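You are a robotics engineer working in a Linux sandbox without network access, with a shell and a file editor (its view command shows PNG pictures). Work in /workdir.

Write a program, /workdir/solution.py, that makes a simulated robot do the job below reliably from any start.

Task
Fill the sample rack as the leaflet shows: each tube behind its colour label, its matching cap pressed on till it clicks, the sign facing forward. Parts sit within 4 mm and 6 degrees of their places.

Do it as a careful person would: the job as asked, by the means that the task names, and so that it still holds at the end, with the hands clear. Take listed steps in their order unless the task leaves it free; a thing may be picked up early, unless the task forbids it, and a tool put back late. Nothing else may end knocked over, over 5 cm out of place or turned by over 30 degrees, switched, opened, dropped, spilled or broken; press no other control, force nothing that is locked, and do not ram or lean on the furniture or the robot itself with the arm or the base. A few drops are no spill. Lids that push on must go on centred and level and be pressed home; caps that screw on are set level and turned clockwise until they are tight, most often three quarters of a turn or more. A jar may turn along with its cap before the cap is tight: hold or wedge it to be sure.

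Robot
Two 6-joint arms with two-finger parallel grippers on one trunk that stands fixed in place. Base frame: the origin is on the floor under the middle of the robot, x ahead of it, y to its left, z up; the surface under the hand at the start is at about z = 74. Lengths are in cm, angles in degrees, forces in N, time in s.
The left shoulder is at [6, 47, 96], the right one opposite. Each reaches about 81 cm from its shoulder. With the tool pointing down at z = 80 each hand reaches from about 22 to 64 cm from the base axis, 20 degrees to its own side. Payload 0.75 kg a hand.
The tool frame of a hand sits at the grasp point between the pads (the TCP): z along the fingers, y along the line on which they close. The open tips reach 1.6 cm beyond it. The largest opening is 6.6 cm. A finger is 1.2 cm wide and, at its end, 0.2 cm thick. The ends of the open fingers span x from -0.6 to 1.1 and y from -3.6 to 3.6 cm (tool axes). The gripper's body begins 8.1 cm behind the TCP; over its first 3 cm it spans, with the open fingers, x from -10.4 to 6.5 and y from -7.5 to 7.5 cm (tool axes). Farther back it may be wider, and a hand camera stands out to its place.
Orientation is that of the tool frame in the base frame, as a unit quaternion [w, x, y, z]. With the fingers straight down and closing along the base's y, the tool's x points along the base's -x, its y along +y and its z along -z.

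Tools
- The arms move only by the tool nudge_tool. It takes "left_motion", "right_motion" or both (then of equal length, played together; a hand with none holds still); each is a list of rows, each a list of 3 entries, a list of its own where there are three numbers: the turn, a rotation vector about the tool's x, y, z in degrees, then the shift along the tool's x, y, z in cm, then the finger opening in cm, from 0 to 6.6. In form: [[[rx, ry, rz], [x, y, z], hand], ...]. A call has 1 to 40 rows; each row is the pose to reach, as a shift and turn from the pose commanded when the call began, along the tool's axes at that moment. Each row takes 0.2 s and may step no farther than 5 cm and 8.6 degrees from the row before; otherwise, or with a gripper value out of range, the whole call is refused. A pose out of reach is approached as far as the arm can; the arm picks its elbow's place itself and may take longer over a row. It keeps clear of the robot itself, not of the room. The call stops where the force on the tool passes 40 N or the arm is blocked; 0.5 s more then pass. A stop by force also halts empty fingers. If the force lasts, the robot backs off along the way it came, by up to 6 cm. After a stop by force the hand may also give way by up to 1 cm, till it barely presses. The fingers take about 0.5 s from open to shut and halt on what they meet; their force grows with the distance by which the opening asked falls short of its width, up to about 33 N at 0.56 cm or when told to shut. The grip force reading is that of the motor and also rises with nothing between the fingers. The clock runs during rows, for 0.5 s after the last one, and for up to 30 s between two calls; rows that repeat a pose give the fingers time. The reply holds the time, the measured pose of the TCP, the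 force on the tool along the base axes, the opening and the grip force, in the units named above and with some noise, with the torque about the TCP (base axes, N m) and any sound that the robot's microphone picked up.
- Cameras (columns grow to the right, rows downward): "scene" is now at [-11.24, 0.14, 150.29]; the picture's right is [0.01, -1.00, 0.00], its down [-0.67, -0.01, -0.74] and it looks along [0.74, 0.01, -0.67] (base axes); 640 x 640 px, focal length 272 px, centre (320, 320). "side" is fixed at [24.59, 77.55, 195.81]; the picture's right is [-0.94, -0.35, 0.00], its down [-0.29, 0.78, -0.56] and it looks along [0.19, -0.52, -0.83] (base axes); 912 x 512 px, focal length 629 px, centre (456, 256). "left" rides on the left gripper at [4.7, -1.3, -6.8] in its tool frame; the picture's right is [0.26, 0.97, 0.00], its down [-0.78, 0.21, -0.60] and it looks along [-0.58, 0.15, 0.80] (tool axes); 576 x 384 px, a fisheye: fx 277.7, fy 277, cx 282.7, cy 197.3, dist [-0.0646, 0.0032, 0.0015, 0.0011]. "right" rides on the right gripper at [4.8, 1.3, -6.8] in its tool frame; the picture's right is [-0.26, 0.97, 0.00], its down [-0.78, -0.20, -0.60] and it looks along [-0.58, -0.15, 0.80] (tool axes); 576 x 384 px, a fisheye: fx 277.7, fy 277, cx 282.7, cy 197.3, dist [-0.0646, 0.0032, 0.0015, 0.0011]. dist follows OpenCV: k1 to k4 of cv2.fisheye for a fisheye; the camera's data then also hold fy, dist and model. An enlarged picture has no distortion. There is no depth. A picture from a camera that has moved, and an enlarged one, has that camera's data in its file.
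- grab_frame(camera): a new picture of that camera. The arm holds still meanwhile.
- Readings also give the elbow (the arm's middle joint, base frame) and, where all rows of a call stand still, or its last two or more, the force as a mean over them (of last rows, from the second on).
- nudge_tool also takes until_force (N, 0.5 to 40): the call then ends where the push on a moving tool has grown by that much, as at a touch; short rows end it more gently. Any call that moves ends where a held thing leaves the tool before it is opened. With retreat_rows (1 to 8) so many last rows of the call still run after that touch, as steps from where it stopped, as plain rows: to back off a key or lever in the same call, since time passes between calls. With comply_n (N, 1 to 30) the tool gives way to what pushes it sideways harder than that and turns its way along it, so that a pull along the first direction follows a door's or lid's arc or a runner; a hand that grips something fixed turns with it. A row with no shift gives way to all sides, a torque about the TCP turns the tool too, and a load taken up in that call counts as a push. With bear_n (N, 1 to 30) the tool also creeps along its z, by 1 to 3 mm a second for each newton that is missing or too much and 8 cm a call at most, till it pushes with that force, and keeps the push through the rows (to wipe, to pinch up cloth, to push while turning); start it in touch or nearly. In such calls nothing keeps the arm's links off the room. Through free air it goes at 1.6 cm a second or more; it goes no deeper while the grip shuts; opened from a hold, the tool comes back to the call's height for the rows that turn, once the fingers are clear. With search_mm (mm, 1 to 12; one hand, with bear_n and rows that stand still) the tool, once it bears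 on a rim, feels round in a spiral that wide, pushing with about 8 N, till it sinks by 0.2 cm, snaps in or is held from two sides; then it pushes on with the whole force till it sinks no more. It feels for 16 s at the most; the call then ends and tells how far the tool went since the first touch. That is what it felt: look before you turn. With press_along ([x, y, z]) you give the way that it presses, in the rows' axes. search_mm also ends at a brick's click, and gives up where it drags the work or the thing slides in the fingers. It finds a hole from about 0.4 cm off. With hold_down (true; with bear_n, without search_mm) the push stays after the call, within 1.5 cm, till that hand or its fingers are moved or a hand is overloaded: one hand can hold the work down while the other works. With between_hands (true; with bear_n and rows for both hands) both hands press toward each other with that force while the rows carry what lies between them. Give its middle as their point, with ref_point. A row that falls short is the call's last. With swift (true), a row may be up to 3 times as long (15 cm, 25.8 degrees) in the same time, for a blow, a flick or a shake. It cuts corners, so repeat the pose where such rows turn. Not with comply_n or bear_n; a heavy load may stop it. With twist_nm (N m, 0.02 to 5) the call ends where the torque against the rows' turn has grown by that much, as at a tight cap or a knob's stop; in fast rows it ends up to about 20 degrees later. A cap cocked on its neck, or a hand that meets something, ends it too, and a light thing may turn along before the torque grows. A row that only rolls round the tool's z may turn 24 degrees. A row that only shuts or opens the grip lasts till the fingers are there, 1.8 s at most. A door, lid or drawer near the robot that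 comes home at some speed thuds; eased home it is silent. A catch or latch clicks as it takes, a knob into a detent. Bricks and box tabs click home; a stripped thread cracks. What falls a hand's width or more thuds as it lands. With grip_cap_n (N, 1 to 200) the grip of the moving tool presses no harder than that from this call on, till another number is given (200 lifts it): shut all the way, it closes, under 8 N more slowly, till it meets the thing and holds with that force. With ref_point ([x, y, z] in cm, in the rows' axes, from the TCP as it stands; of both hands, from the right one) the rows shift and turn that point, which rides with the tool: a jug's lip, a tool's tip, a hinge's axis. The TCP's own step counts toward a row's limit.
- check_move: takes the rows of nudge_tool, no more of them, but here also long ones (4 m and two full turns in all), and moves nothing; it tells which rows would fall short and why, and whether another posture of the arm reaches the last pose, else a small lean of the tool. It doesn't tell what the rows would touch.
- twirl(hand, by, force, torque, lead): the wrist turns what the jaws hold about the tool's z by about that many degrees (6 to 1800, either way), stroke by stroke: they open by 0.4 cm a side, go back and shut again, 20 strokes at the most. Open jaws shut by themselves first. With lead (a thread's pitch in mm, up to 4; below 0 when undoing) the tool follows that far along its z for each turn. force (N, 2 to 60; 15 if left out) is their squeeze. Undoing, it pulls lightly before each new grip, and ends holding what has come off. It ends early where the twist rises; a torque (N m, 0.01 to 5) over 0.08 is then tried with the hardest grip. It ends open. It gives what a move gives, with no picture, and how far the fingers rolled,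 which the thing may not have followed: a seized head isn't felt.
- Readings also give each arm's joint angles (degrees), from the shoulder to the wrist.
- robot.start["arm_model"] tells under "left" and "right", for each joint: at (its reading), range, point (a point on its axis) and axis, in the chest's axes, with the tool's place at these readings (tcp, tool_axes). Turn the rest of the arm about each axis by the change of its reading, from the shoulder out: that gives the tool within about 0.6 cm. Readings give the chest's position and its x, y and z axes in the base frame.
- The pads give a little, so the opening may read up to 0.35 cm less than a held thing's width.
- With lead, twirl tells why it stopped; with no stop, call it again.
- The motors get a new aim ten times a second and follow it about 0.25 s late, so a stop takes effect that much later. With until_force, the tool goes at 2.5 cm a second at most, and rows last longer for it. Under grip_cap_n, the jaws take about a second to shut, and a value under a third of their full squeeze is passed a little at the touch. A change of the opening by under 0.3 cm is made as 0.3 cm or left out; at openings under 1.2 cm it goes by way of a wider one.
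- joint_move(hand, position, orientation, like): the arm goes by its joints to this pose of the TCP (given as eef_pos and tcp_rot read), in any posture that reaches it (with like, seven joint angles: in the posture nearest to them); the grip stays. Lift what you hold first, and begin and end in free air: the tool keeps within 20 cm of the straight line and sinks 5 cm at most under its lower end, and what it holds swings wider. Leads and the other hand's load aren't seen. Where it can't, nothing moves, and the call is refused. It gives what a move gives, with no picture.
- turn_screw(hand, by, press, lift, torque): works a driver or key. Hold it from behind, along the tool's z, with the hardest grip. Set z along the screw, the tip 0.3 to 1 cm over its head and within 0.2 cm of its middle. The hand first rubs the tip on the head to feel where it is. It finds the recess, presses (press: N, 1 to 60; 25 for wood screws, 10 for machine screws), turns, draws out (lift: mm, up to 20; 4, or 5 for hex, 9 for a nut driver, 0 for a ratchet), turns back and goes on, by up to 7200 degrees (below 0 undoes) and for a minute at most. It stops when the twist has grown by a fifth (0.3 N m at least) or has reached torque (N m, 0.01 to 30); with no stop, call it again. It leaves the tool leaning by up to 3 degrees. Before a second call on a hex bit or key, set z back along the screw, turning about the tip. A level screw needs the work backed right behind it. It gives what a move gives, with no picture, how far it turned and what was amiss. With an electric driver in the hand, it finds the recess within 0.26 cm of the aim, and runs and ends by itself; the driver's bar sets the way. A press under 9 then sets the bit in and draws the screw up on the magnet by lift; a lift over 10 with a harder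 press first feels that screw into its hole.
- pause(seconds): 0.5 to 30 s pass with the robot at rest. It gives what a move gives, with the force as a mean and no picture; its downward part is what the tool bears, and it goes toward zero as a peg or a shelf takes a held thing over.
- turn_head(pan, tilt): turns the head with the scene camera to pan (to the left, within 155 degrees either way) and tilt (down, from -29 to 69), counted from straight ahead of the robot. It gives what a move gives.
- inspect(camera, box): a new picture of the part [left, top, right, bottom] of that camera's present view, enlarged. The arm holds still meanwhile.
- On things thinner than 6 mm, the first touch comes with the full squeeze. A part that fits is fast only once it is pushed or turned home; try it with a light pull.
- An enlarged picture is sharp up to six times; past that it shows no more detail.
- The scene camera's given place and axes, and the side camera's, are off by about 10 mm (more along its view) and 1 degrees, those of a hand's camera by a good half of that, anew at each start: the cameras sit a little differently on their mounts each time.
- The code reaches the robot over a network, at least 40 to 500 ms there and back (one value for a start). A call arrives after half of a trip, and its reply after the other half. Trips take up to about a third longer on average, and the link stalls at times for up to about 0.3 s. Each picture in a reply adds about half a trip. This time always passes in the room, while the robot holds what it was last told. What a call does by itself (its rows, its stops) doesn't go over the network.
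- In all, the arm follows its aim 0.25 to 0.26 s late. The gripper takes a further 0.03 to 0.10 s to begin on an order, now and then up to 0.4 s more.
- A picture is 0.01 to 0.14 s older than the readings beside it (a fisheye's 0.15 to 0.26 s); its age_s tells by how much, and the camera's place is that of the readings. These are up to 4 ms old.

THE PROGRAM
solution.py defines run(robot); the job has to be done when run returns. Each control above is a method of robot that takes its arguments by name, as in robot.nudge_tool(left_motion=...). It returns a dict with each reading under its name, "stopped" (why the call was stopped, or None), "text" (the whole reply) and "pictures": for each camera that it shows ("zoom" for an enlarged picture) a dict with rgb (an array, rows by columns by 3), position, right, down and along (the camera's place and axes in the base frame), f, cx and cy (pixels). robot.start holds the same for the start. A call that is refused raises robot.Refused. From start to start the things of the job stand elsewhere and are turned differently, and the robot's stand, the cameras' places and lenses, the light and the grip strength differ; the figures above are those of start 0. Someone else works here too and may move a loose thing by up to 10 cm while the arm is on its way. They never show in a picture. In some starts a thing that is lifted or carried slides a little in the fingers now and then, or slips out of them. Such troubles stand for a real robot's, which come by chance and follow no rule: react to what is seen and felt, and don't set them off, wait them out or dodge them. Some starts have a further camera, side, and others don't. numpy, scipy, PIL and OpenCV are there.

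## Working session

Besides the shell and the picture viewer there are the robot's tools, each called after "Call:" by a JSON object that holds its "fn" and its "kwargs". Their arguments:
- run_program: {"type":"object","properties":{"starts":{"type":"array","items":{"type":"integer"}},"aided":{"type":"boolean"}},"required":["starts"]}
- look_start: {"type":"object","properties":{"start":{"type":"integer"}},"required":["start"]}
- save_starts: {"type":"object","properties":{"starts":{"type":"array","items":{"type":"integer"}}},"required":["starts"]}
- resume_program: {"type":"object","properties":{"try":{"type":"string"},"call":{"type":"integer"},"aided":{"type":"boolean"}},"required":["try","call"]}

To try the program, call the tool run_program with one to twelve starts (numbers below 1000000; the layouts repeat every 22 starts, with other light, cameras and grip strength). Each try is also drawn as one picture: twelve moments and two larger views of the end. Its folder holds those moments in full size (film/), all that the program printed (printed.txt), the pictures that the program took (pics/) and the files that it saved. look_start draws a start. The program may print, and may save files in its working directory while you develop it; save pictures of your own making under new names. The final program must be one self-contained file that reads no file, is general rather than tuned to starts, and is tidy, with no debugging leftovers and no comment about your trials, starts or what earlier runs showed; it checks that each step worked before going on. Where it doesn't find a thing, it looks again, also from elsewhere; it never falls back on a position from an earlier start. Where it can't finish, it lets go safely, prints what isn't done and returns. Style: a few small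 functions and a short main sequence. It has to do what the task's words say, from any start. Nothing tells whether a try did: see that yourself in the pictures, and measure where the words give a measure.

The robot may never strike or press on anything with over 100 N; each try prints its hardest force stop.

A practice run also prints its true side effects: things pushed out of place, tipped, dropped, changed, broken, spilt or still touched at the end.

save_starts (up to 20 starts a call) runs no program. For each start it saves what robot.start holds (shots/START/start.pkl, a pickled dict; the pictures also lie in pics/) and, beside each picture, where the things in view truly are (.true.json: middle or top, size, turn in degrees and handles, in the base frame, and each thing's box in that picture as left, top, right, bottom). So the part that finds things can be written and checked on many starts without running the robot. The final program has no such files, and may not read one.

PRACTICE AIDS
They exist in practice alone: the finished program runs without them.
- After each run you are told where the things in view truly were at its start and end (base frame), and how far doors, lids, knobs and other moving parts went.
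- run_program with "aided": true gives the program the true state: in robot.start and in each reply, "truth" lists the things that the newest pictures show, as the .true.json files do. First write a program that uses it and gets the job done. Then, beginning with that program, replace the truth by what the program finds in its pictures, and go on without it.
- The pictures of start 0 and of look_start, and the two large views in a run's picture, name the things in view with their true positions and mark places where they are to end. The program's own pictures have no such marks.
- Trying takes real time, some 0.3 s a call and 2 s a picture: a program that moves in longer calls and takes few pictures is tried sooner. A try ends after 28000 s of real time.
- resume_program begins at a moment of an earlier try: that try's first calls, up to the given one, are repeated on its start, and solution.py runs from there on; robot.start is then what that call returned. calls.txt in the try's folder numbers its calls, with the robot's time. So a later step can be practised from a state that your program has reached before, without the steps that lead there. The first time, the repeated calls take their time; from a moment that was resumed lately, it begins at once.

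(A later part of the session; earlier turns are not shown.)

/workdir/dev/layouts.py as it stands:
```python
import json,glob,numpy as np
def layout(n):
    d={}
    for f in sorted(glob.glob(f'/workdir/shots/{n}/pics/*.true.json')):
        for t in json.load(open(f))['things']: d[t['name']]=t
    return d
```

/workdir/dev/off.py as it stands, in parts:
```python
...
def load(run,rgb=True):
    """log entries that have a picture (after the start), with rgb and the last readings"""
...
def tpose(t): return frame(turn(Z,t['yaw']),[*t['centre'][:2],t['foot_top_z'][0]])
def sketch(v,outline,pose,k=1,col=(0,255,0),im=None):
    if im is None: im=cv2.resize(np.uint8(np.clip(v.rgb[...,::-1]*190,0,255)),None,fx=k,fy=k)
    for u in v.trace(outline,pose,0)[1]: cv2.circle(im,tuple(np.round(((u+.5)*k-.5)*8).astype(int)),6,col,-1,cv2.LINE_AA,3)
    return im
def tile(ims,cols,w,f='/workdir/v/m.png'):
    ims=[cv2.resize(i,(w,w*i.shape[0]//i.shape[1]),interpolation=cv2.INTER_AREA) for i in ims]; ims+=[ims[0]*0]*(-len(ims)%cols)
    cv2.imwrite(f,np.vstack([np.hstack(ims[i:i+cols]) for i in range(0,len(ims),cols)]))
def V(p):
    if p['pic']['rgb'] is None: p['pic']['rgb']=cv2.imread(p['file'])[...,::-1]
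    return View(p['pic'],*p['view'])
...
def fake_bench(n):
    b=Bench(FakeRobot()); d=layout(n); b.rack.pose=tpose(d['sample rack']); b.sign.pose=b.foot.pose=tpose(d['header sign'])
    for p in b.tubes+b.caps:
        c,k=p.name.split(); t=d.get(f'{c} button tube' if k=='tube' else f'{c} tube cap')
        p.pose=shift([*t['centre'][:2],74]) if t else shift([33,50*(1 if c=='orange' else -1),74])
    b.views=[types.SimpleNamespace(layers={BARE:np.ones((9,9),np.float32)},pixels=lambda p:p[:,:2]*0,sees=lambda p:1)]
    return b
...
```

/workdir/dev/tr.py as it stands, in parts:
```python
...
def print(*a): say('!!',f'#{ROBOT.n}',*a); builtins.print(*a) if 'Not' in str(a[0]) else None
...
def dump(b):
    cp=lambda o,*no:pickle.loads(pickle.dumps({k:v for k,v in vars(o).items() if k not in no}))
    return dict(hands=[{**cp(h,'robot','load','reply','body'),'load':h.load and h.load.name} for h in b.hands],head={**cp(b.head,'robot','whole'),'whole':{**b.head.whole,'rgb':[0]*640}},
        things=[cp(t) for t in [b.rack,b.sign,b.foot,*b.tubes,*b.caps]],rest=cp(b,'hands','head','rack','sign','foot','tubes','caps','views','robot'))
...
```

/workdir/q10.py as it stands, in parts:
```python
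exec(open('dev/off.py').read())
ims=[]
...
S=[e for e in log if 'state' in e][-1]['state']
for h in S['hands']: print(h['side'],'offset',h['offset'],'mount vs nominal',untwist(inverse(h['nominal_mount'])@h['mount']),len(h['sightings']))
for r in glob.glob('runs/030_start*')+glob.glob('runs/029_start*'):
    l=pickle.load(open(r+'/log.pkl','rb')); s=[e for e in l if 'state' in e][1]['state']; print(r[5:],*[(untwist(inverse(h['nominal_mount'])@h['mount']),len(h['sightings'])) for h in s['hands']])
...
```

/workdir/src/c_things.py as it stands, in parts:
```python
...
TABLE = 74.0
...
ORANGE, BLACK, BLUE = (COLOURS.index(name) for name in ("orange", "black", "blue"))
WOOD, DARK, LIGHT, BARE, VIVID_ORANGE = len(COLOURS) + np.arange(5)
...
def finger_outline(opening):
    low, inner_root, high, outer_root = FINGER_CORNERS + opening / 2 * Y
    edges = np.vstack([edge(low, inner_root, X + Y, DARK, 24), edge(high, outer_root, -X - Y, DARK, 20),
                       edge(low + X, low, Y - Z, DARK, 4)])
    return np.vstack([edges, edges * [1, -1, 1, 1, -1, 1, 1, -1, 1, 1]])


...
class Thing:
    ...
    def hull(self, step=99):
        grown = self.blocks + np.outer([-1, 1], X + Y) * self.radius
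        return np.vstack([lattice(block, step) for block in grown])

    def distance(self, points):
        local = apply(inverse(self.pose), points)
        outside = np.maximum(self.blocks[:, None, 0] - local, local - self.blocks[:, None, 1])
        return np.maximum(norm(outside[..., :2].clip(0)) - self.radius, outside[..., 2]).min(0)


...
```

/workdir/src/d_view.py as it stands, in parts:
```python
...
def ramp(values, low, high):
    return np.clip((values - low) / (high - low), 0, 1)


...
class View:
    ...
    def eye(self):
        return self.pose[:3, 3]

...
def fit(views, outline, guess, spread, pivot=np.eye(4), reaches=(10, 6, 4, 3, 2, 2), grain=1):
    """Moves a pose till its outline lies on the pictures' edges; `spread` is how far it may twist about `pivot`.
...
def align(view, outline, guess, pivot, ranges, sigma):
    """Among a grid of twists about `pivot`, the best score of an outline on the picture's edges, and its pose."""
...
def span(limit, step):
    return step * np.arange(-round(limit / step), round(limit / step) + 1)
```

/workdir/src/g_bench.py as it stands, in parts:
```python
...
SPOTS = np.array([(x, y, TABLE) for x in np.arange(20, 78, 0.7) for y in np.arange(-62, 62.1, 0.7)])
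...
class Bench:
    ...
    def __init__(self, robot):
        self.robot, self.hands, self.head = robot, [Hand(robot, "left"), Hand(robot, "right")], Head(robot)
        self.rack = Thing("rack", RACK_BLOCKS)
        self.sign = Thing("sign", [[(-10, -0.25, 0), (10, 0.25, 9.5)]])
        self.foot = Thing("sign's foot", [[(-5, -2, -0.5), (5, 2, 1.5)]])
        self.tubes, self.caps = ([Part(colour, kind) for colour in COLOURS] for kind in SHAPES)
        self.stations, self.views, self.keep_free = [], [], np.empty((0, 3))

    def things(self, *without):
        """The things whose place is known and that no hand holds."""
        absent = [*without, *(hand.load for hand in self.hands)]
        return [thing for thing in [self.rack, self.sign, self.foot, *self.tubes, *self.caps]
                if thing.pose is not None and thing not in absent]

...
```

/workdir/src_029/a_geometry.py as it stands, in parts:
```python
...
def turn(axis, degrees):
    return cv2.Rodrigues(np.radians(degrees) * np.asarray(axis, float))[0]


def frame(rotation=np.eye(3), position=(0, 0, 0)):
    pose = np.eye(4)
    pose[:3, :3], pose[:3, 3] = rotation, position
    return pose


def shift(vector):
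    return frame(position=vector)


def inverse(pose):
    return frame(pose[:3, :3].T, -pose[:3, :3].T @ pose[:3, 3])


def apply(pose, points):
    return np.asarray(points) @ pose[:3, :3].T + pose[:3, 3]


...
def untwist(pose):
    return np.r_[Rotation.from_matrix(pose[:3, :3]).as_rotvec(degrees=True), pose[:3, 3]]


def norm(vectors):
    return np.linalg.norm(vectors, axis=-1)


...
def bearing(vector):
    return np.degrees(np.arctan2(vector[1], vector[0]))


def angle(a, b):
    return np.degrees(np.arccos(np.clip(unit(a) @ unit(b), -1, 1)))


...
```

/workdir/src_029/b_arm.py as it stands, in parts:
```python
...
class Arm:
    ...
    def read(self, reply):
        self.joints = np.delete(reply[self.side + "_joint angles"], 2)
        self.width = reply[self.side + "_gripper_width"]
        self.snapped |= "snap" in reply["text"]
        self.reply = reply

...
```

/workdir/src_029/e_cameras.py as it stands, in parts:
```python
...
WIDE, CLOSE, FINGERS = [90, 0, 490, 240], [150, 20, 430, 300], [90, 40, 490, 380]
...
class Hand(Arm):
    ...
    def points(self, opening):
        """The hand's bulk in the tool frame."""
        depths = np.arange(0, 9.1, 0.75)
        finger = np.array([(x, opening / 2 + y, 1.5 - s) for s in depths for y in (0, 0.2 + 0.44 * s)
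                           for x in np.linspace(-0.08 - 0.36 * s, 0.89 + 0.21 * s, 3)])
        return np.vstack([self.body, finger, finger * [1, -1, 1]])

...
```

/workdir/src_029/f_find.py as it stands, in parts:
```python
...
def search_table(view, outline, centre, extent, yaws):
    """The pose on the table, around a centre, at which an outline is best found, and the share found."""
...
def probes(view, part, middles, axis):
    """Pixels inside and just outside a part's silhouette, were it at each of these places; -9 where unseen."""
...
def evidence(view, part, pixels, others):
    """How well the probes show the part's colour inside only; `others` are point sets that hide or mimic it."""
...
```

View /workdir/v/m.png

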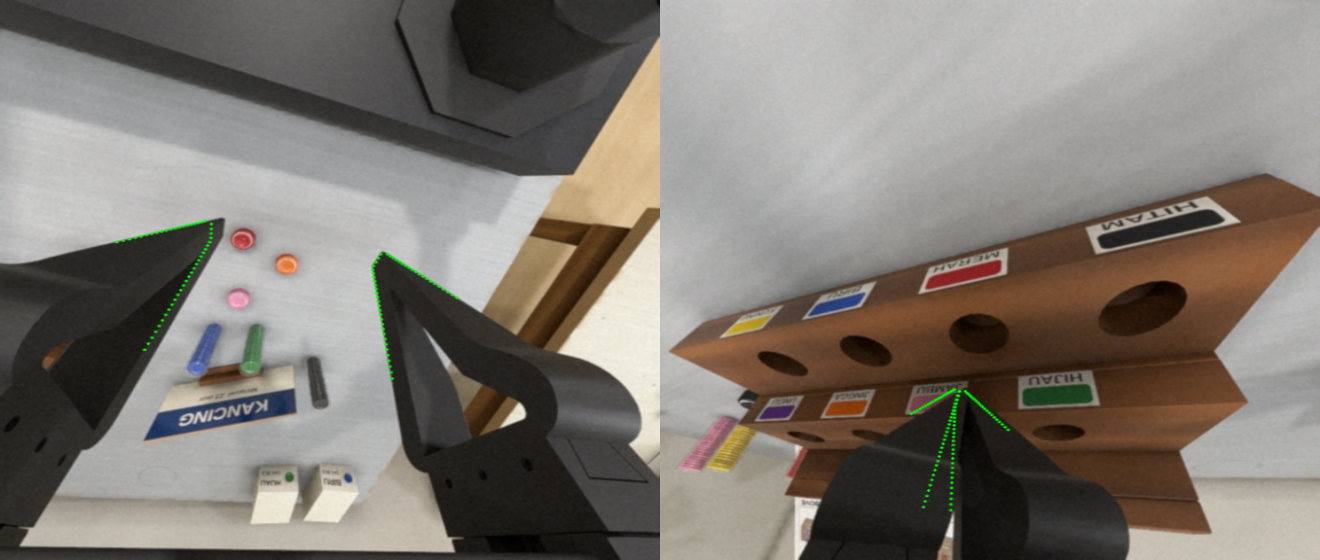

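```bash
cd /workdir && cat > q14.py <<'E'
exec(open('dev/off.py').read())
def mount(v,la,lf,width):
    H=v.hand; v.hand=None
    def E(layer):
        e=finger_outline(width); e[:,9]=layer; return lambda eye:e
    guess=align(v,E(la),H,np.eye(4),[0,0,0,span(1,.1),span(1.2,.1),span(2.1,.15)],2)[1]
    tool,s,_=fit([v],E(lf),guess,np.ones(6)); v.hand=H
    return untwist(inverse(inverse(H)@v.pose)@inverse(tool)@v.pose),s
for r in sorted(glob.glob('runs/030_start*')+glob.glob('runs/029_start*')+glob.glob('runs/02[12]_start*')):
    log,P=load(r,False)
    for side in('left','right'):
        p=[p for p in P if p['camera']==side][0]; v=V(p); w=p['view'][3]
        hsv=cv2.cvtColor(v.rgb,cv2.COLOR_RGB2HSV); v.layers.append(ramp(hsv[...,2],.75,.35))
        a,sa=mount(v,DARK,DARK,w); b,sb=mount(v,len(v.layers)-1,len(v.layers)-1,w); c,sc=mount(v,BLACK,BLACK,w); d,sd=mount(v,BLACK,DARK,w)
        print(r[5:],side[0],'%.2f %.2f %.2f %.2f'%(sa,sb,sc,sd),(b-a)[3:],(c-a)[3:],(d-a)[3:],'rot',norm((b-a)[:3]).round(2))
E
python q14.py
```

```text
021_start0 l 1.00 1.00 0.94 1.00 [ 0.01 -0.01  0.  ] [ 0.02 -0.02  0.03] [0. 0. 0.] rot 0.06
021_start0 r 1.00 1.00 1.00 1.00 [-0.03 -0.    0.01] [-0.02 -0.01  0.04] [0. 0. 0.] rot 0.15
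021_start11 l 1.00 1.00 0.96 1.00 [-0.01 -0.01  0.02] [-0.   -0.02  0.06] [0. 0. 0.] rot 0.07
021_start11 r 0.98 0.98 0.99 0.98 [-0.01 -0.    0.01] [-0.   -0.02  0.04] [ 0.  0. -0.] rot 0.06
021_start7 l 1.00 1.00 1.00 1.00 [-0.01 -0.01  0.01] [-0.02 -0.02  0.04] [ 0.  0. -0.] rot 0.1
021_start7 r 0.98 0.97 0.96 0.98 [-0.02 -0.    0.02] [-0.03 -0.01  0.04] [0. 0. 0.] rot 0.12
022_start0 l 1.00 1.00 0.94 1.00 [ 0.01 -0.01  0.  ] [ 0.01 -0.02  0.03] [0. 0. 0.] rot 0.07
022_start0 r 1.00 1.00 1.00 1.00 [-0.03 -0.    0.01] [-0.02 -0.01  0.04] [0. 0. 0.] rot 0.16
022_start11 l 1.00 1.00 0.95 1.00 [-0.01 -0.01  0.02] [-0.   -0.02  0.06] [0. 0. 0.] rot 0.06
022_start11 r 0.99 0.99 0.99 0.99 [-0.01 -0.01  0.01] [ 0.   -0.02  0.04] [ 0. -0.  0.] rot 0.06
022_start16 l 1.00 1.00 0.98 1.00 [-0.   -0.03  0.02] [ 0.01 -0.03  0.04] [-0.  0.  0.] rot 0.12
022_start16 r 1.00 1.00 1.00 1.00 [-0.02 -0.02  0.02] [-0.02 -0.02  0.04] [ 0. -0.  0.] rot 0.09
022_start5 l 0.99 1.00 0.89 0.99 [-0.03 -0.01  0.03] [-0.04 -0.03  0.06] [-0. -0.  0.] rot 0.21
022_start5 r 1.00 1.00 0.99 1.00 [-0.03 -0.03  0.01] [-0.03 -0.02  0.03] [0. 0. 0.] rot 0.2
029_start23 l 1.00 1.00 0.95 1.00 [-0.01 -0.03  0.02] [-0.01 -0.04  0.04] [-0. -0.  0.] rot 0.21
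029_start23 r 0.98 0.99 1.00 0.98 [-0.01 -0.02  0.01] [-0.02 -0.02  0.03] [ 0.  0. -0.] rot 0.07
029_start24 l 1.00 1.00 0.97 1.00 [-0.02 -0.03  0.02] [ 0.01 -0.02  0.04] [0. 0. 0.] rot 0.17
029_start24 r 1.00 0.96 1.00 1.00 [0.   0.   0.03] [ 0.01 -0.    0.04] [0. 0. 0.] rot 0.19
029_start25 l 0.98 0.96 0.86 0.98 [-0.01  0.    0.01] [-0.01 -0.02  0.04] [-0.  0.  0.] rot 0.13
029_start25 r 1.00 1.00 1.00 1.00 [-0.01 -0.02  0.01] [-0.01 -0.03  0.03] [ 0. -0.  0.] rot 0.1
029_start26 l 1.00 1.00 1.00 1.00 [-0.04 -0.02  0.  ] [-0.02 -0.02  0.02] [0. 0. 0.] rot 0.28
029_start26 r 1.00 1.00 0.94 1.00 [-0.02  0.01 -0.  ] [-0.01 -0.    0.03] [ 0.  0. -0.] rot 0.13
029_start28 l 1.00 1.00 0.94 1.00 [-0.01 -0.01  0.01] [-0.02 -0.02  0.03] [-0.  0.  0.] rot 0.1
029_start28 r 1.00 1.00 0.92 1.00 [-0.03 -0.02  0.02] [-0.05 -0.01  0.04] [0. 0. 0.] rot 0.15
029_start30 l 1.00 0.99 0.92 1.00 [-0.02  0.    0.01] [-0.01 -0.04  0.06] [-0. -0.  0.] rot 0.13
029_start30 r 0.98 0.99 0.97 0.98 [-0.01 -0.01  0.01] [-0.04 -0.01  0.04] [ 0. -0.  0.] rot 0.05
029_start31 l 1.00 1.00 0.98 1.00 [-0.   -0.01  0.01] [-0.   -0.02  0.05] [-0. -0.  0.] rot 0.05
029_start31 r 1.00 1.00 1.00 1.00 [-0.02 -0.01  0.01] [-0.02 -0.02  0.04] [0. 0. 0.] rot 0.13
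029_start32 l 0.97 0.98 0.98 0.97 [-0.02 -0.01 -0.  ] [ 0.02 -0.01  0.04] [-0.  0. -0.] rot 0.19
029_start32 r 0.99 0.99 0.98 0.99 [-0.02 -0.01  0.02] [-0.02 -0.01  0.05] [0. 0. 0.] rot 0.09
030_start27 l 1.00 1.00 0.86 1.00 [-0.01 -0.01  0.01] [ 0.   -0.03  0.04] [0. 0. 0.] rot 0.1
030_start27 r 1.00 1.00 0.98 1.00 [-0.02 -0.02  0.  ] [-0.02 -0.02  0.03] [ 0. -0. -0.] rot 0.17
030_start33 l 1.00 1.00 1.00 1.00 [-0.01 -0.02  0.03] [-0.   -0.02  0.04] [ 0.  0. -0.] rot 0.08
030_start33 r 0.96 0.96 0.96 0.96 [-0.02 -0.01  0.03] [-0.02 -0.01  0.04] [-0. -0.  0.] rot 0.11
030_start34 l 1.00 0.99 0.95 1.00 [-0.    0.    0.01] [-0.   -0.02  0.04] [-0. -0.  0.] rot 0.03
030_start34 r 0.97 0.97 0.95 0.97 [-0.03 -0.   -0.  ] [-0.02 -0.01  0.03] [0. 0. 0.] rot 0.14
030_start35 l 1.00 1.00 0.98 1.00 [-0.01 -0.01  0.01] [-0.   -0.03  0.03] [0. 0. 0.] rot 0.08
030_start35 r 1.00 1.00 0.99 1.00 [-0.01 -0.01 -0.  ] [-0.01 -0.02  0.02] [0. 0. 0.] rot 0.09
030_start36 l 0.91 1.00 0.52 1.00 [-0.55  0.11 -0.66] [-0.03 -0.03  0.9 ] [-0.56  0.12 -0.68] rot 2.33
030_start36 r 1.00 1.00 0.97 1.00 [-0.02 -0.01  0.01] [-0.02 -0.02  0.03] [ 0. -0.  0.] rot 0.08
030_start37 l 1.00 1.00 0.94 1.00 [ 0.01 -0.03  0.04] [ 0.02 -0.03  0.04] [-0. -0.  0.] rot 0.06
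030_start37 r 1.00 1.00 1.00 1.00 [ 0.   -0.01  0.03] [-0.   -0.01  0.05] [0. 0. 0.] rot 0.09
030_start38 l 1.00 1.00 1.00 1.00 [-0.01 -0.01  0.02] [-0.   -0.02  0.04] [-0. -0.  0.] rot 0.07
030_start38 r 1.00 1.00 1.00 1.00 [-0.02 -0.01  0.01] [-0.02 -0.02  0.04] [ 0. -0.  0.] rot 0.11
030_start39 l 1.00 0.99 0.94 1.00 [-0.   -0.    0.02] [-0.01 -0.02  0.05] [0. 0. 0.] rot 0.09
030_start39 r 0.99 0.99 0.94 0.99 [-0.02 -0.01 -0.  ] [-0.05 -0.    0.03] [0. 0. 0.] rot 0.16
030_start40 l 0.99 0.99 0.94 0.99 [-0.01 -0.01  0.02] [-0.   -0.02  0.04] [ 0. -0.  0.] rot 0.07
030_start40 r 0.99 1.00 1.00 0.99 [-0.02 -0.01  0.01] [-0.03 -0.01  0.03] [0. 0. 0.] rot 0.12
030_start41 l 1.00 1.00 0.94 1.00 [-0.01 -0.02  0.02] [-0.01 -0.03  0.04] [0. 0. 0.] rot 0.14
030_start41 r 0.97 0.95 1.00 0.97 [-0.01 -0.    0.01] [-0.03  0.    0.03] [-0. -0.  0.] rot 0.08
030_start42 l 1.00 1.00 1.00 1.00 [-0.01 -0.   -0.01] [ 0.   -0.02  0.03] [0. 0. 0.] rot 0.09
030_start42 r 1.00 1.00 1.00 1.00 [-0.01 -0.01 -0.  ] [-0.01 -0.02  0.03] [0. 0. 0.] rot 0.08
030_start43 l 0.99 0.99 0.99 0.99 [ 0.   -0.01  0.01] [ 0.05 -0.    0.04] [ 0. -0.  0.] rot 0.04
030_start43 r 1.00 1.00 0.94 1.00 [-0.03  0.01  0.01] [-0.01 -0.01  0.04] [0. 0. 0.] rot 0.17
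```

```bash
cd /workdir && sed -n '/^#111 rack/,/^#133/p' runs/030_start42/out.txt | cut -c1-190; grep -h 'stopped' runs/030_start*/out.txt runs/029_start*/out.txt | cut -c1-120; cat > q15.py <<'E'
exec(open('dev/off.py').read())
for r in sorted(glob.glob('runs/030_start*')+glob.glob('runs/029_start*')):
    log,P=load(r,False); st=[e for e in log if 'state' in e]; S=st[0]['state']; K=st[1]['state']['things'][0]['pose']
    out=[]
    for p in [p for p in P if p['camera'] in('left','right') and p['n']<st[1]['n'] and p['box']==WIDE]:
        v=V(p); ranges = [span(7, 0.7), span(7, 0.7), span(6, 1.5), 0, 0, 0]
        guess = align(v, rack_outline, K, inverse(K) @ v.pose, ranges, 1.5)[1]
        pose, s, _ = fit([v], rack_outline, guess, [5, 5, 5, 3, 3, 3], reaches=(12, 8, 5, 3, 2, 2))
        if s<0.8: out.append(f"{p['camera'][0]}#{p['n']} {s:.2f}/{norm((pose-K)[:3,3]):.1f}")
    print(r[5:],*out)
E
python q15.py
```

```text
#111 rack [56.30 2.83 74.17] yaw 5.0 lean 0.1 sup 0.81
#114 pin r tilt 16 [0.07 0.15 0.41] [-6.9, -7.3, 3.9] [56.1, 3.0, 79.9] 5.0 0 
#115 pin r tilt 16 [0.53 -0.24 0.16] [7.4, 5.2, 4.8] [56.1, 3.0, 79.9] 5.0 0 
#116 pin r tilt 16 [1.43 -0.87 0.13] [12.9, 1.5, 0.4] [56.1, 3.0, 79.9] 5.0 0 
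#117 pin r tilt 16 [0.39 -0.16 0.18] [17.7, 7.3, 3.1] [54.6, 3.3, 79.9] 1.0 0 
#118 pin r tilt 16 [0.38 -0.26 0.38] [21.0, 7.3, 3.7] [53.9, 3.3, 79.9] -1.0 0 
#119 pin r tilt 16 [0.15 -0.22 0.44] [19.2, 3.4, 6.7] [52.3, 3.5, 79.9] -5.0 0 
#120 pin r tilt 16 [0.14 -0.21 0.68] [12.9, -7.9, 9.2] [50.8, 3.6, 79.9] -8.0 0 
#121 pin r tilt 16 [0.08 -0.12 0.91] [9.2, -13.6, 8.6] [49.4, 3.7, 79.9] -12.0 0 
#122 pin r tilt 16 [0.29 -0.04 1.19] [9.3, -18.9, 14.3] [48.0, 4.0, 79.9] -15.0 0 
#123 pin r tilt 16 [1.77 -0.99 1.11] [12.9, -22.7, 12.5] [47.8, 4.0, 79.9] -16.0 0 
#133 survey 3 rack [41.87 5.77] -16.4 true [47.70 4.10] -16
#157 pin l tilt 24 [-0.19 -0.22 1.87] [-1.8, 0.6, 0.4] [56.5, -0.7, 79.9] -100.0 0 stopped in row 7 (left hand): the for
029_start23 l#15 0.77/1.3
029_start24 r#37 0.78/1.8 r#39 0.79/1.1 r#42 0.76/1.0 r#44 0.78/0.7 r#49 0.78/0.4 r#54 0.80/1.3
029_start25 l#17 0.75/1.2 l#27 0.79/2.1
029_start26
029_start28
029_start30 l#15 0.63/1.7 l#17 0.80/1.1 l#23 0.72/0.4 l#29 0.74/0.3 l#32 0.75/0.8 l#34 0.74/1.3
029_start31 l#16 0.68/2.5 l#22 0.76/1.1 l#33 0.76/1.8 l#35 0.78/2.3
029_start32 l#20 0.63/3.4 l#25 0.78/2.2 l#36 0.76/3.8 r#40 0.75/1.0
030_start27
030_start33
030_start34 r#39 0.79/0.7 r#41 0.77/0.5
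030_start35
030_start36 l#16 0.77/0.2
030_start37
030_start38 l#17 0.75/0.8
030_start39 r#52 0.61/3.0
030_start40
030_start41 l#17 0.77/4.8 l#22 0.79/1.9 l#29 0.78/0.7 r#51 0.79/0.4
030_start42 l#15 0.46/1.4 l#25 0.79/0.9 l#27 0.69/0.6
030_start43
```

```bash
cd /workdir && cat > q16.py <<'E'
exec(open('dev/off.py').read())
run,side,n0,n1=sys.argv[1:5]
log,P=load(run,False); S=[e for e in log if 'state' in e and e['n']<=int(n0)][-1]['state']; b=fake_bench(int(run[9:])%22); h=b.hands[side=='right']; h.offset=S['hands'][side=='right']['offset']
for e in log:
    if int(n0)<=e['n']<=int(n1) and side+'_eef_pos' in e:
        h.read(e); t=next((t for t in e['truth'] if t['name']=='sample rack'),None); b.rack.pose=tpose(t); G=inverse(b.rack.pose)@h.pose; pts=h.points(0); pts=pts[pts[:,2]<-1.6]; d=b.rack.distance(apply(h.pose,pts))
        print(e['n'],h.pose[:3,3],'in rack',G[:3,3],'az %.0f tilt %.0f'%(bearing(G[:3,2]),angle(G[:3,2],-Z)),'room %.1f'%d.min(),pts[d.argmin()],e[side+'_ft_force'],h.joints,(e['stopped'] or '')[:40])
E
python q16.py 030_start42 right 113 126; python - <<'E'
exec(open('/workdir/dev/off.py').read())
log,P=load('030_start40',False); st=[e for e in log if 'state' in e]; print([e['n'] for e in st[:3]],st[1]['state']['rest']['stations'][0][:3,3],[ (h['offset'],[s[0] for s in h['sightings']]) for h in st[1]['state']['hands']])
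p=[p for p in P if p['camera']=='scene' and p['view'] is not None][0]; K=search_table(V(p), rack_outline, np.array([48, 0, TABLE]), (22, 24), range(0, 360, 8)); print(K[0][:3,3],K[1]); K=K[0]
for p in [p for p in P if p['camera'] in('left',) and p['n']<st[1]['n'] and p['box']==WIDE]:
    v=V(p); o=[]
    for ranges in ([span(7, 0.7), span(7, 0.7), span(6, 1.5), 0, 0, 0],[span(10, 0.8), span(10, 0.8), span(7.5, 1.5), 0, 0, 0]):
        guess = align(v, rack_outline, K, inverse(K) @ v.pose, ranges, 1.5)[1]
        pose, s, _ = fit([v], rack_outline, guess, [5, 5, 5, 3, 3, 3], reaches=(12, 8, 5, 3, 2, 2)); o+=[round(s,2),untwist(inverse(v.pose)@guess@inverse(K)@v.pose)[:3]]
    print(p['n'],*o)
E
```

```text
113 [45.57 -2.47 80.19] in rack [-10.97  -4.53   6.19] az 45 tilt 16 room 2.0 [-1.43  1.85 -2.25] [1.4, 1.2, 1.9] [48.2 48.7 64.3  1.3 51.8  2.4] 
114 [45.69 -2.19 78.26] in rack [-10.82  -4.26   4.26] az 45 tilt 16 room 0.9 [-1.7   2.18 -3.  ] [-6.9, -7.3, 3.9] [48.3 50.8 64.3  1.3 49.1  1.6] 
115 [45.29 -2.08 78.01] in rack [-11.21  -4.12   4.01] az 42 tilt 16 room 0.7 [-1.7   2.18 -3.  ] [7.4, 5.2, 4.8] [49.  50.8 64.8 -0.1 48.8  5.4] 
116 [45.34 -2.22 77.98] in rack [-11.18  -4.27   3.98] az 38 tilt 16 room 0.8 [-1.7   2.18 -3.  ] [12.9, 1.5, 0.4] [49.3 50.6 65.3 -1.8 48.4  9.4] 
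117 [43.44 -1.02 78.03] in rack [-11.23  -4.13   4.03] az 42 tilt 16 room 0.7 [-1.7   2.18 -3.  ] [17.7, 7.3, 3.1] [51.6 50.2 65.9 -2.4 48.7 12.4] 
118 [42.56 -0.63 78.23] in rack [-11.27  -4.13   4.23] az 44 tilt 16 room 0.8 [-1.7   2.18 -3.  ] [21.0, 7.3, 3.7] [52.7 49.5 66.9 -3.2 48.4 15.9] 
119 [40.62  0.4  78.3 ] in rack [-11.36  -4.11   4.3 ] az 45 tilt 16 room 0.8 [-1.7   2.18 -3.  ] [19.2, 3.4, 6.7] [55.3 49.1 67.5 -5.1 48.9 22.8] 
120 [38.89  1.38 78.53] in rack [-11.49  -3.85   4.53] az 45 tilt 16 room 0.7 [-1.43  1.85 -2.25] [12.9, -7.9, 9.2] [57.8 48.5 68.3 -7.3 48.8 29.2] 
121 [37.11  2.46 78.76] in rack [-11.76  -3.77   4.76] az 47 tilt 16 room 0.6 [-1.43  1.85 -2.25] [9.2, -13.6, 8.6] [60.1 48.7 67.3 -8.1 50.6 34.1] 
122 [35.6   3.53 79.04] in rack [-11.86  -3.67   5.04] az 46 tilt 16 room 0.8 [-1.43  1.85 -2.25] [9.3, -18.9, 14.3] [ 62.5  49.   66.2 -10.2  52.   41.2] 
123 [35.35  3.56 78.96] in rack [-11.84  -3.85   4.96] az 45 tilt 16 room 0.7 [-1.43  1.85 -2.25] [12.9, -22.7, 12.5] [ 63.   49.1  66.2 -11.2  52.3  45.9] 
124 [35.52  3.57 78.89] in rack [-11.57  -3.86   4.89] az 38 tilt 16 room 0.6 [-1.43  1.85 -2.25] [5.4, 11.4, -0.4] [ 63.3  50.3  63.9 -12.4  54.9  50.1] stopped in row 3 (right hand): the force
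125 [35.5   3.62 78.89] in rack [-11.59  -3.83   4.89] az 39 tilt 16 room 0.6 [-1.43  1.85 -2.25] [4.8, 12.0, 0.4] [ 63.3  50.3  63.9 -12.3  54.8  50. ] 
126 [35.48  3.32 89.62] in rack [-11.53  -4.12  15.62] az 38 tilt 15 room 7.3 [-1.7   2.18 -3.  ] [0.8, 0.8, -5.9] [ 63.1  42.3  57.5 -10.3  69.5  46.1] 
[2, 59, 334] [ 63.52 -11.02  74.  ] [(array([ 0.27, -0.09,  0.04, -0.36, -0.07,  1.54]), [0, 0]), (array([-0.89,  0.19, -0.11,  1.95,  1.7 , -0.79]), [0, 0, 0, 0, 0, 0])]
[ 66.49 -14.08  74.  ] 0.3470394736842105
18 0.6 [-2.1 -4.9 -3. ] 0.6 [-1.6 -4.8 -1.5]
21 0.6 [ 2.8 -1.4 -6. ] 0.6 [ 2.4 -2.4 -4.5]
24 0.6 [ 2.8 -3.5 -1.5] 0.6 [ 3.2 -3.2 -3. ]
27 0.67 [-0.7 -4.2 -3. ] 0.67 [-0.8 -4.  -3. ]
30 0.65 [ 3.5 -2.8 -1.5] 0.65 [ 4.  -1.6 -4.5]
33 0.64 [-0.7 -4.9 -3. ] 0.64 [-0.8 -4.8 -3. ]
36 0.66 [ 4.2 -2.8 -3. ] 0.66 [ 4.  -4.  -1.5]
38 0.65 [ 3.5 -2.8 -1.5] 0.65 [ 3.2 -3.2  0. ]
```

```bash
cd /workdir && cat > q10.py <<'E'
exec(open('dev/off.py').read())
log,P=load('030_start40',False); ims=[]
for p in [p for p in P if p['camera']=='scene' and p['view'] is not None][:3]:
    v=V(p); K=search_table(v, rack_outline, np.array([48, 0, TABLE]), (22, 24), range(0, 360, 8)); print(p['n'],K[0][:3,3],bearing(K[0][:3,0]),K[1])
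    T=frame(turn(Z,-79),[63.7,-10.8,74]); g=align(v,rack_outline,T,np.eye(4),[0,0,span(4,2),span(5,.5),span(5,.5),0],2)[1]; q,s,_=fit([v],rack_outline,g,[1,1,10,3,3,2]); print('  free',q[:3,3],bearing(q[:3,0]),angle(q[:3,2],Z),s)
    ims.append(sketch(v,rack_outline,K[0],1)[:420])
tile(ims[:2],2,660)
E
python q10.py
```

```text
15 [ 66.49 -14.08  74.  ] -82.27799319259859 0.3470394736842105
  free [ 63.55 -13.33  76.66] -81.22013512624774 0.7935672092376462 0.9358552631578947
16 [ 66.97 -13.21  74.  ] -80.65032648696454 0.8333333333333334
  free [ 66.89 -13.22  74.06] -80.68814615835159 0.1306936486416877 0.8333333333333334
59 [ 66.51 -14.13  74.  ] -82.29899277434147 0.25164473684210525
  free [ 63.5  -13.32  76.71] -81.20751571406375 0.7382039205785014 0.9424342105263158
```

View /workdir/v/m.png

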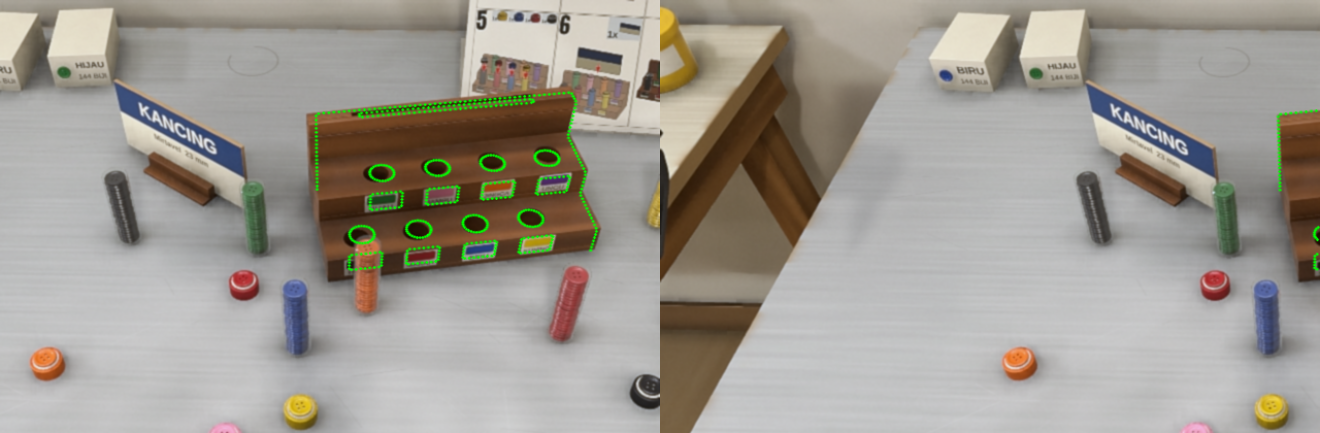

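```bash
cd /workdir && cat > q17.py <<'E'
exec(open('dev/off.py').read())
# collect surveys: views + known poses + truth
out=[]
for r in sorted(glob.glob('runs/030_start*')+glob.glob('runs/029_start*')+glob.glob('runs/022_start*')):
    log,P=load(r,False); txt=open(r+'/out.txt').read()
    import re
    ms=re.findall(r'#(\d+) survey 3 rack \[(\S+) (\S+)\] (\S+) true \[(\S+) (\S+)\]',txt)
    ms=[m for m in ms if abs(float(m[1])-float(m[4]))<2]
    for m in ms[:1]+ms[3:14:5]:
        n=int(m[0]); ps=[p for p in P if n-1<=p['n']<=n]
        if len(ps)!=2: continue
        T=ps[-1]['truth']
        out.append(dict(run=r[5:],n=n,pics=[dict(pic=p['pic'],file=p['file'],view=p['view']) for p in ps],rack=frame(turn(Z,float(m[3])),[float(m[1]),float(m[2]),74]),truth=T))
pickle.dump(out,open('surveys.pkl','wb')); print(len(out))
E
python q17.py; cat > q18.py <<'E'
exec(open('dev/off.py').read())
from multiprocessing import Pool
S=pickle.load(open('surveys.pkl','rb')); names=sys.argv[1].split(',')
def job(s):
    b=fake_bench(int(s['run'][9:])%22); b.rack.pose=s['rack']; views=[V(p) for p in s['pics']]; res=[]
    for Q in b.tubes+b.caps:
        c,k=Q.name.split(); t=s['truth'].get(f'{c} button tube' if k=='tube' else f'{c} tube cap')
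        if t: Q.pose=shift([*t['centre'][:2],t['foot_top_z'][0]])
        Q.known=t and t['foot_top_z'][0]<74.3 and not t.get('tilt')
    for Q in b.tubes+b.caps:
        if not Q.known or not (names==['all'] or Q.name.split()[0] in names): continue
        alike=[apply(t.pose,t.hull()) for t in b.things(Q) if t in (b.rack,b.foot,b.tubes[Q.layer])]
        sc=sum(evidence(v,Q,probes(v,Q,SPOTS+Q.height/2*Z,Z),alike) for v in views); d=norm(SPOTS-Q.pose[:3,3])
        res.append((Q.name,sc[d<2].max(),sc[d>6].max(),SPOTS[d>6][sc[d>6].argmax()][:2],s['run'],s['n']))
    return res
R=sum(Pool(8).map(job,S),[])
for nm in sorted({r[0] for r in R}):
    rr=[r for r in R if r[0]==nm]; print(nm,len(rr),'true min %.2f'%min(r[1] for r in rr),'false max %.2f'%max(r[2] for r in rr),*['| %.2f/%.2f %s %s#%d'%(r[1],r[2],r[3].round(0),r[4][9:],r[5]) for r in sorted(rr,key=lambda r:r[1]-r[2])[:4]])
E
nproc; time python q18.py all
```

```text
88
2
black cap 88 true min 0.59 false max 0.71 | 0.59/0.51 [ 21. -53.] 42#57 | 0.83/0.71 [58. -7.] 37#99 | 0.82/0.70 [58. -7.] 37#134 | 0.83/0.71 [58. -7.] 37#58
black tube 88 true min 0.68 false max 0.74 | 0.68/0.74 [56. -7.] 37#134 | 0.69/0.74 [56. -7.] 37#58 | 0.70/0.71 [56. -7.] 37#99 | 0.86/0.62 [59. -1.] 23#128
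blue cap 88 true min 0.85 false max 0.81 | 0.85/0.69 [74. 12.] 28#124 | 0.85/0.69 [74. 12.] 28#61 | 0.96/0.79 [77. 54.] 37#134 | 0.96/0.79 [77. 54.] 37#58
blue tube 88 true min 0.55 false max 0.53 | 0.60/0.40 [65. 12.] 30#135 | 0.60/0.39 [66. 12.] 30#60 | 0.55/0.31 [66. 12.] 30#260 | 0.57/0.29 [68. 13.] 34#58
green cap 78 true min 0.00 false max 0.50 | 0.00/0.00 [ 20. -62.] 32#279 | 0.84/0.50 [61. 22.] 34#58 | 0.84/0.50 [61. 22.] 34#126 | 0.84/0.47 [63. 28.] 5#51
green tube 60 true min 0.60 false max 0.41 | 0.60/0.20 [ 30. -10.] 23#59 | 0.60/0.20 [ 30. -10.] 23#128 | 0.60/0.10 [ 75. -24.] 23#245 | 0.80/0.21 [68. 28.] 41#88
orange tube 73 true min 0.40 false max 0.41 | 0.40/0.19 [ 77. -14.] 41#161 | 0.40/0.18 [ 77. -15.] 41#88 | 0.65/0.33 [ 70. -28.] 31#61 | 0.70/0.14 [77. -1.] 32#64
pink cap 80 true min 0.70 false max 0.50 | 0.96/0.50 [ 58. -54.] 34#270 | 0.98/0.50 [ 60. -49.] 39#122 | 0.98/0.50 [ 60. -49.] 39#60 | 0.98/0.49 [ 58. -54.] 34#58
pink tube 68 true min 0.60 false max 0.40 | 0.60/0.20 [ 65. -38.] 41#301 | 0.60/0.20 [ 65. -37.] 41#161 | 0.60/0.20 [ 65. -37.] 41#88 | 1.00/0.40 [32. 29.] 0#139
purple tube 75 true min 0.80 false max 0.50 | 1.00/0.50 [ 35. -25.] 41#88 | 1.00/0.21 [ 58. -34.] 28#61 | 1.00/0.20 [52. 26.] 23#59 | 1.00/0.20 [ 33. -11.] 24#59
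red cap 88 true min 0.87 false max 0.60 | 1.00/0.60 [ 76. -19.] 31#61 | 1.00/0.59 [ 76. -19.] 31#131 | 1.00/0.55 [ 77. -20.] 39#413 | 1.00/0.54 [ 77. -20.] 39#258
red tube 88 true min 0.64 false max 0.51 | 0.64/0.19 [33. 33.] 41#88 | 1.00/0.51 [ 68. -28.] 31#61 | 1.00/0.51 [ 68. -28.] 31#131 | 1.00/0.49 [ 68. -28.] 31#256
yellow cap 88 true min 0.00 false max 0.71 | 0.00/0.40 [ 76. -23.] 26#83 | 1.00/0.71 [74. -0.] 31#256 | 1.00/0.70 [74. -0.] 31#395 | 0.36/0.05 [ 72. -61.] 0#79
yellow tube 88 true min 0.67 false max 0.55 | 0.67/0.32 [ 70. -25.] 37#58 | 0.67/0.28 [ 70. -25.] 37#99 | 0.68/0.28 [ 70. -25.] 37#134 | 1.00/0.55 [32.  1.] 27#131
real	0m39.631s
user	1m16.159s
sys	0m1.545s
```

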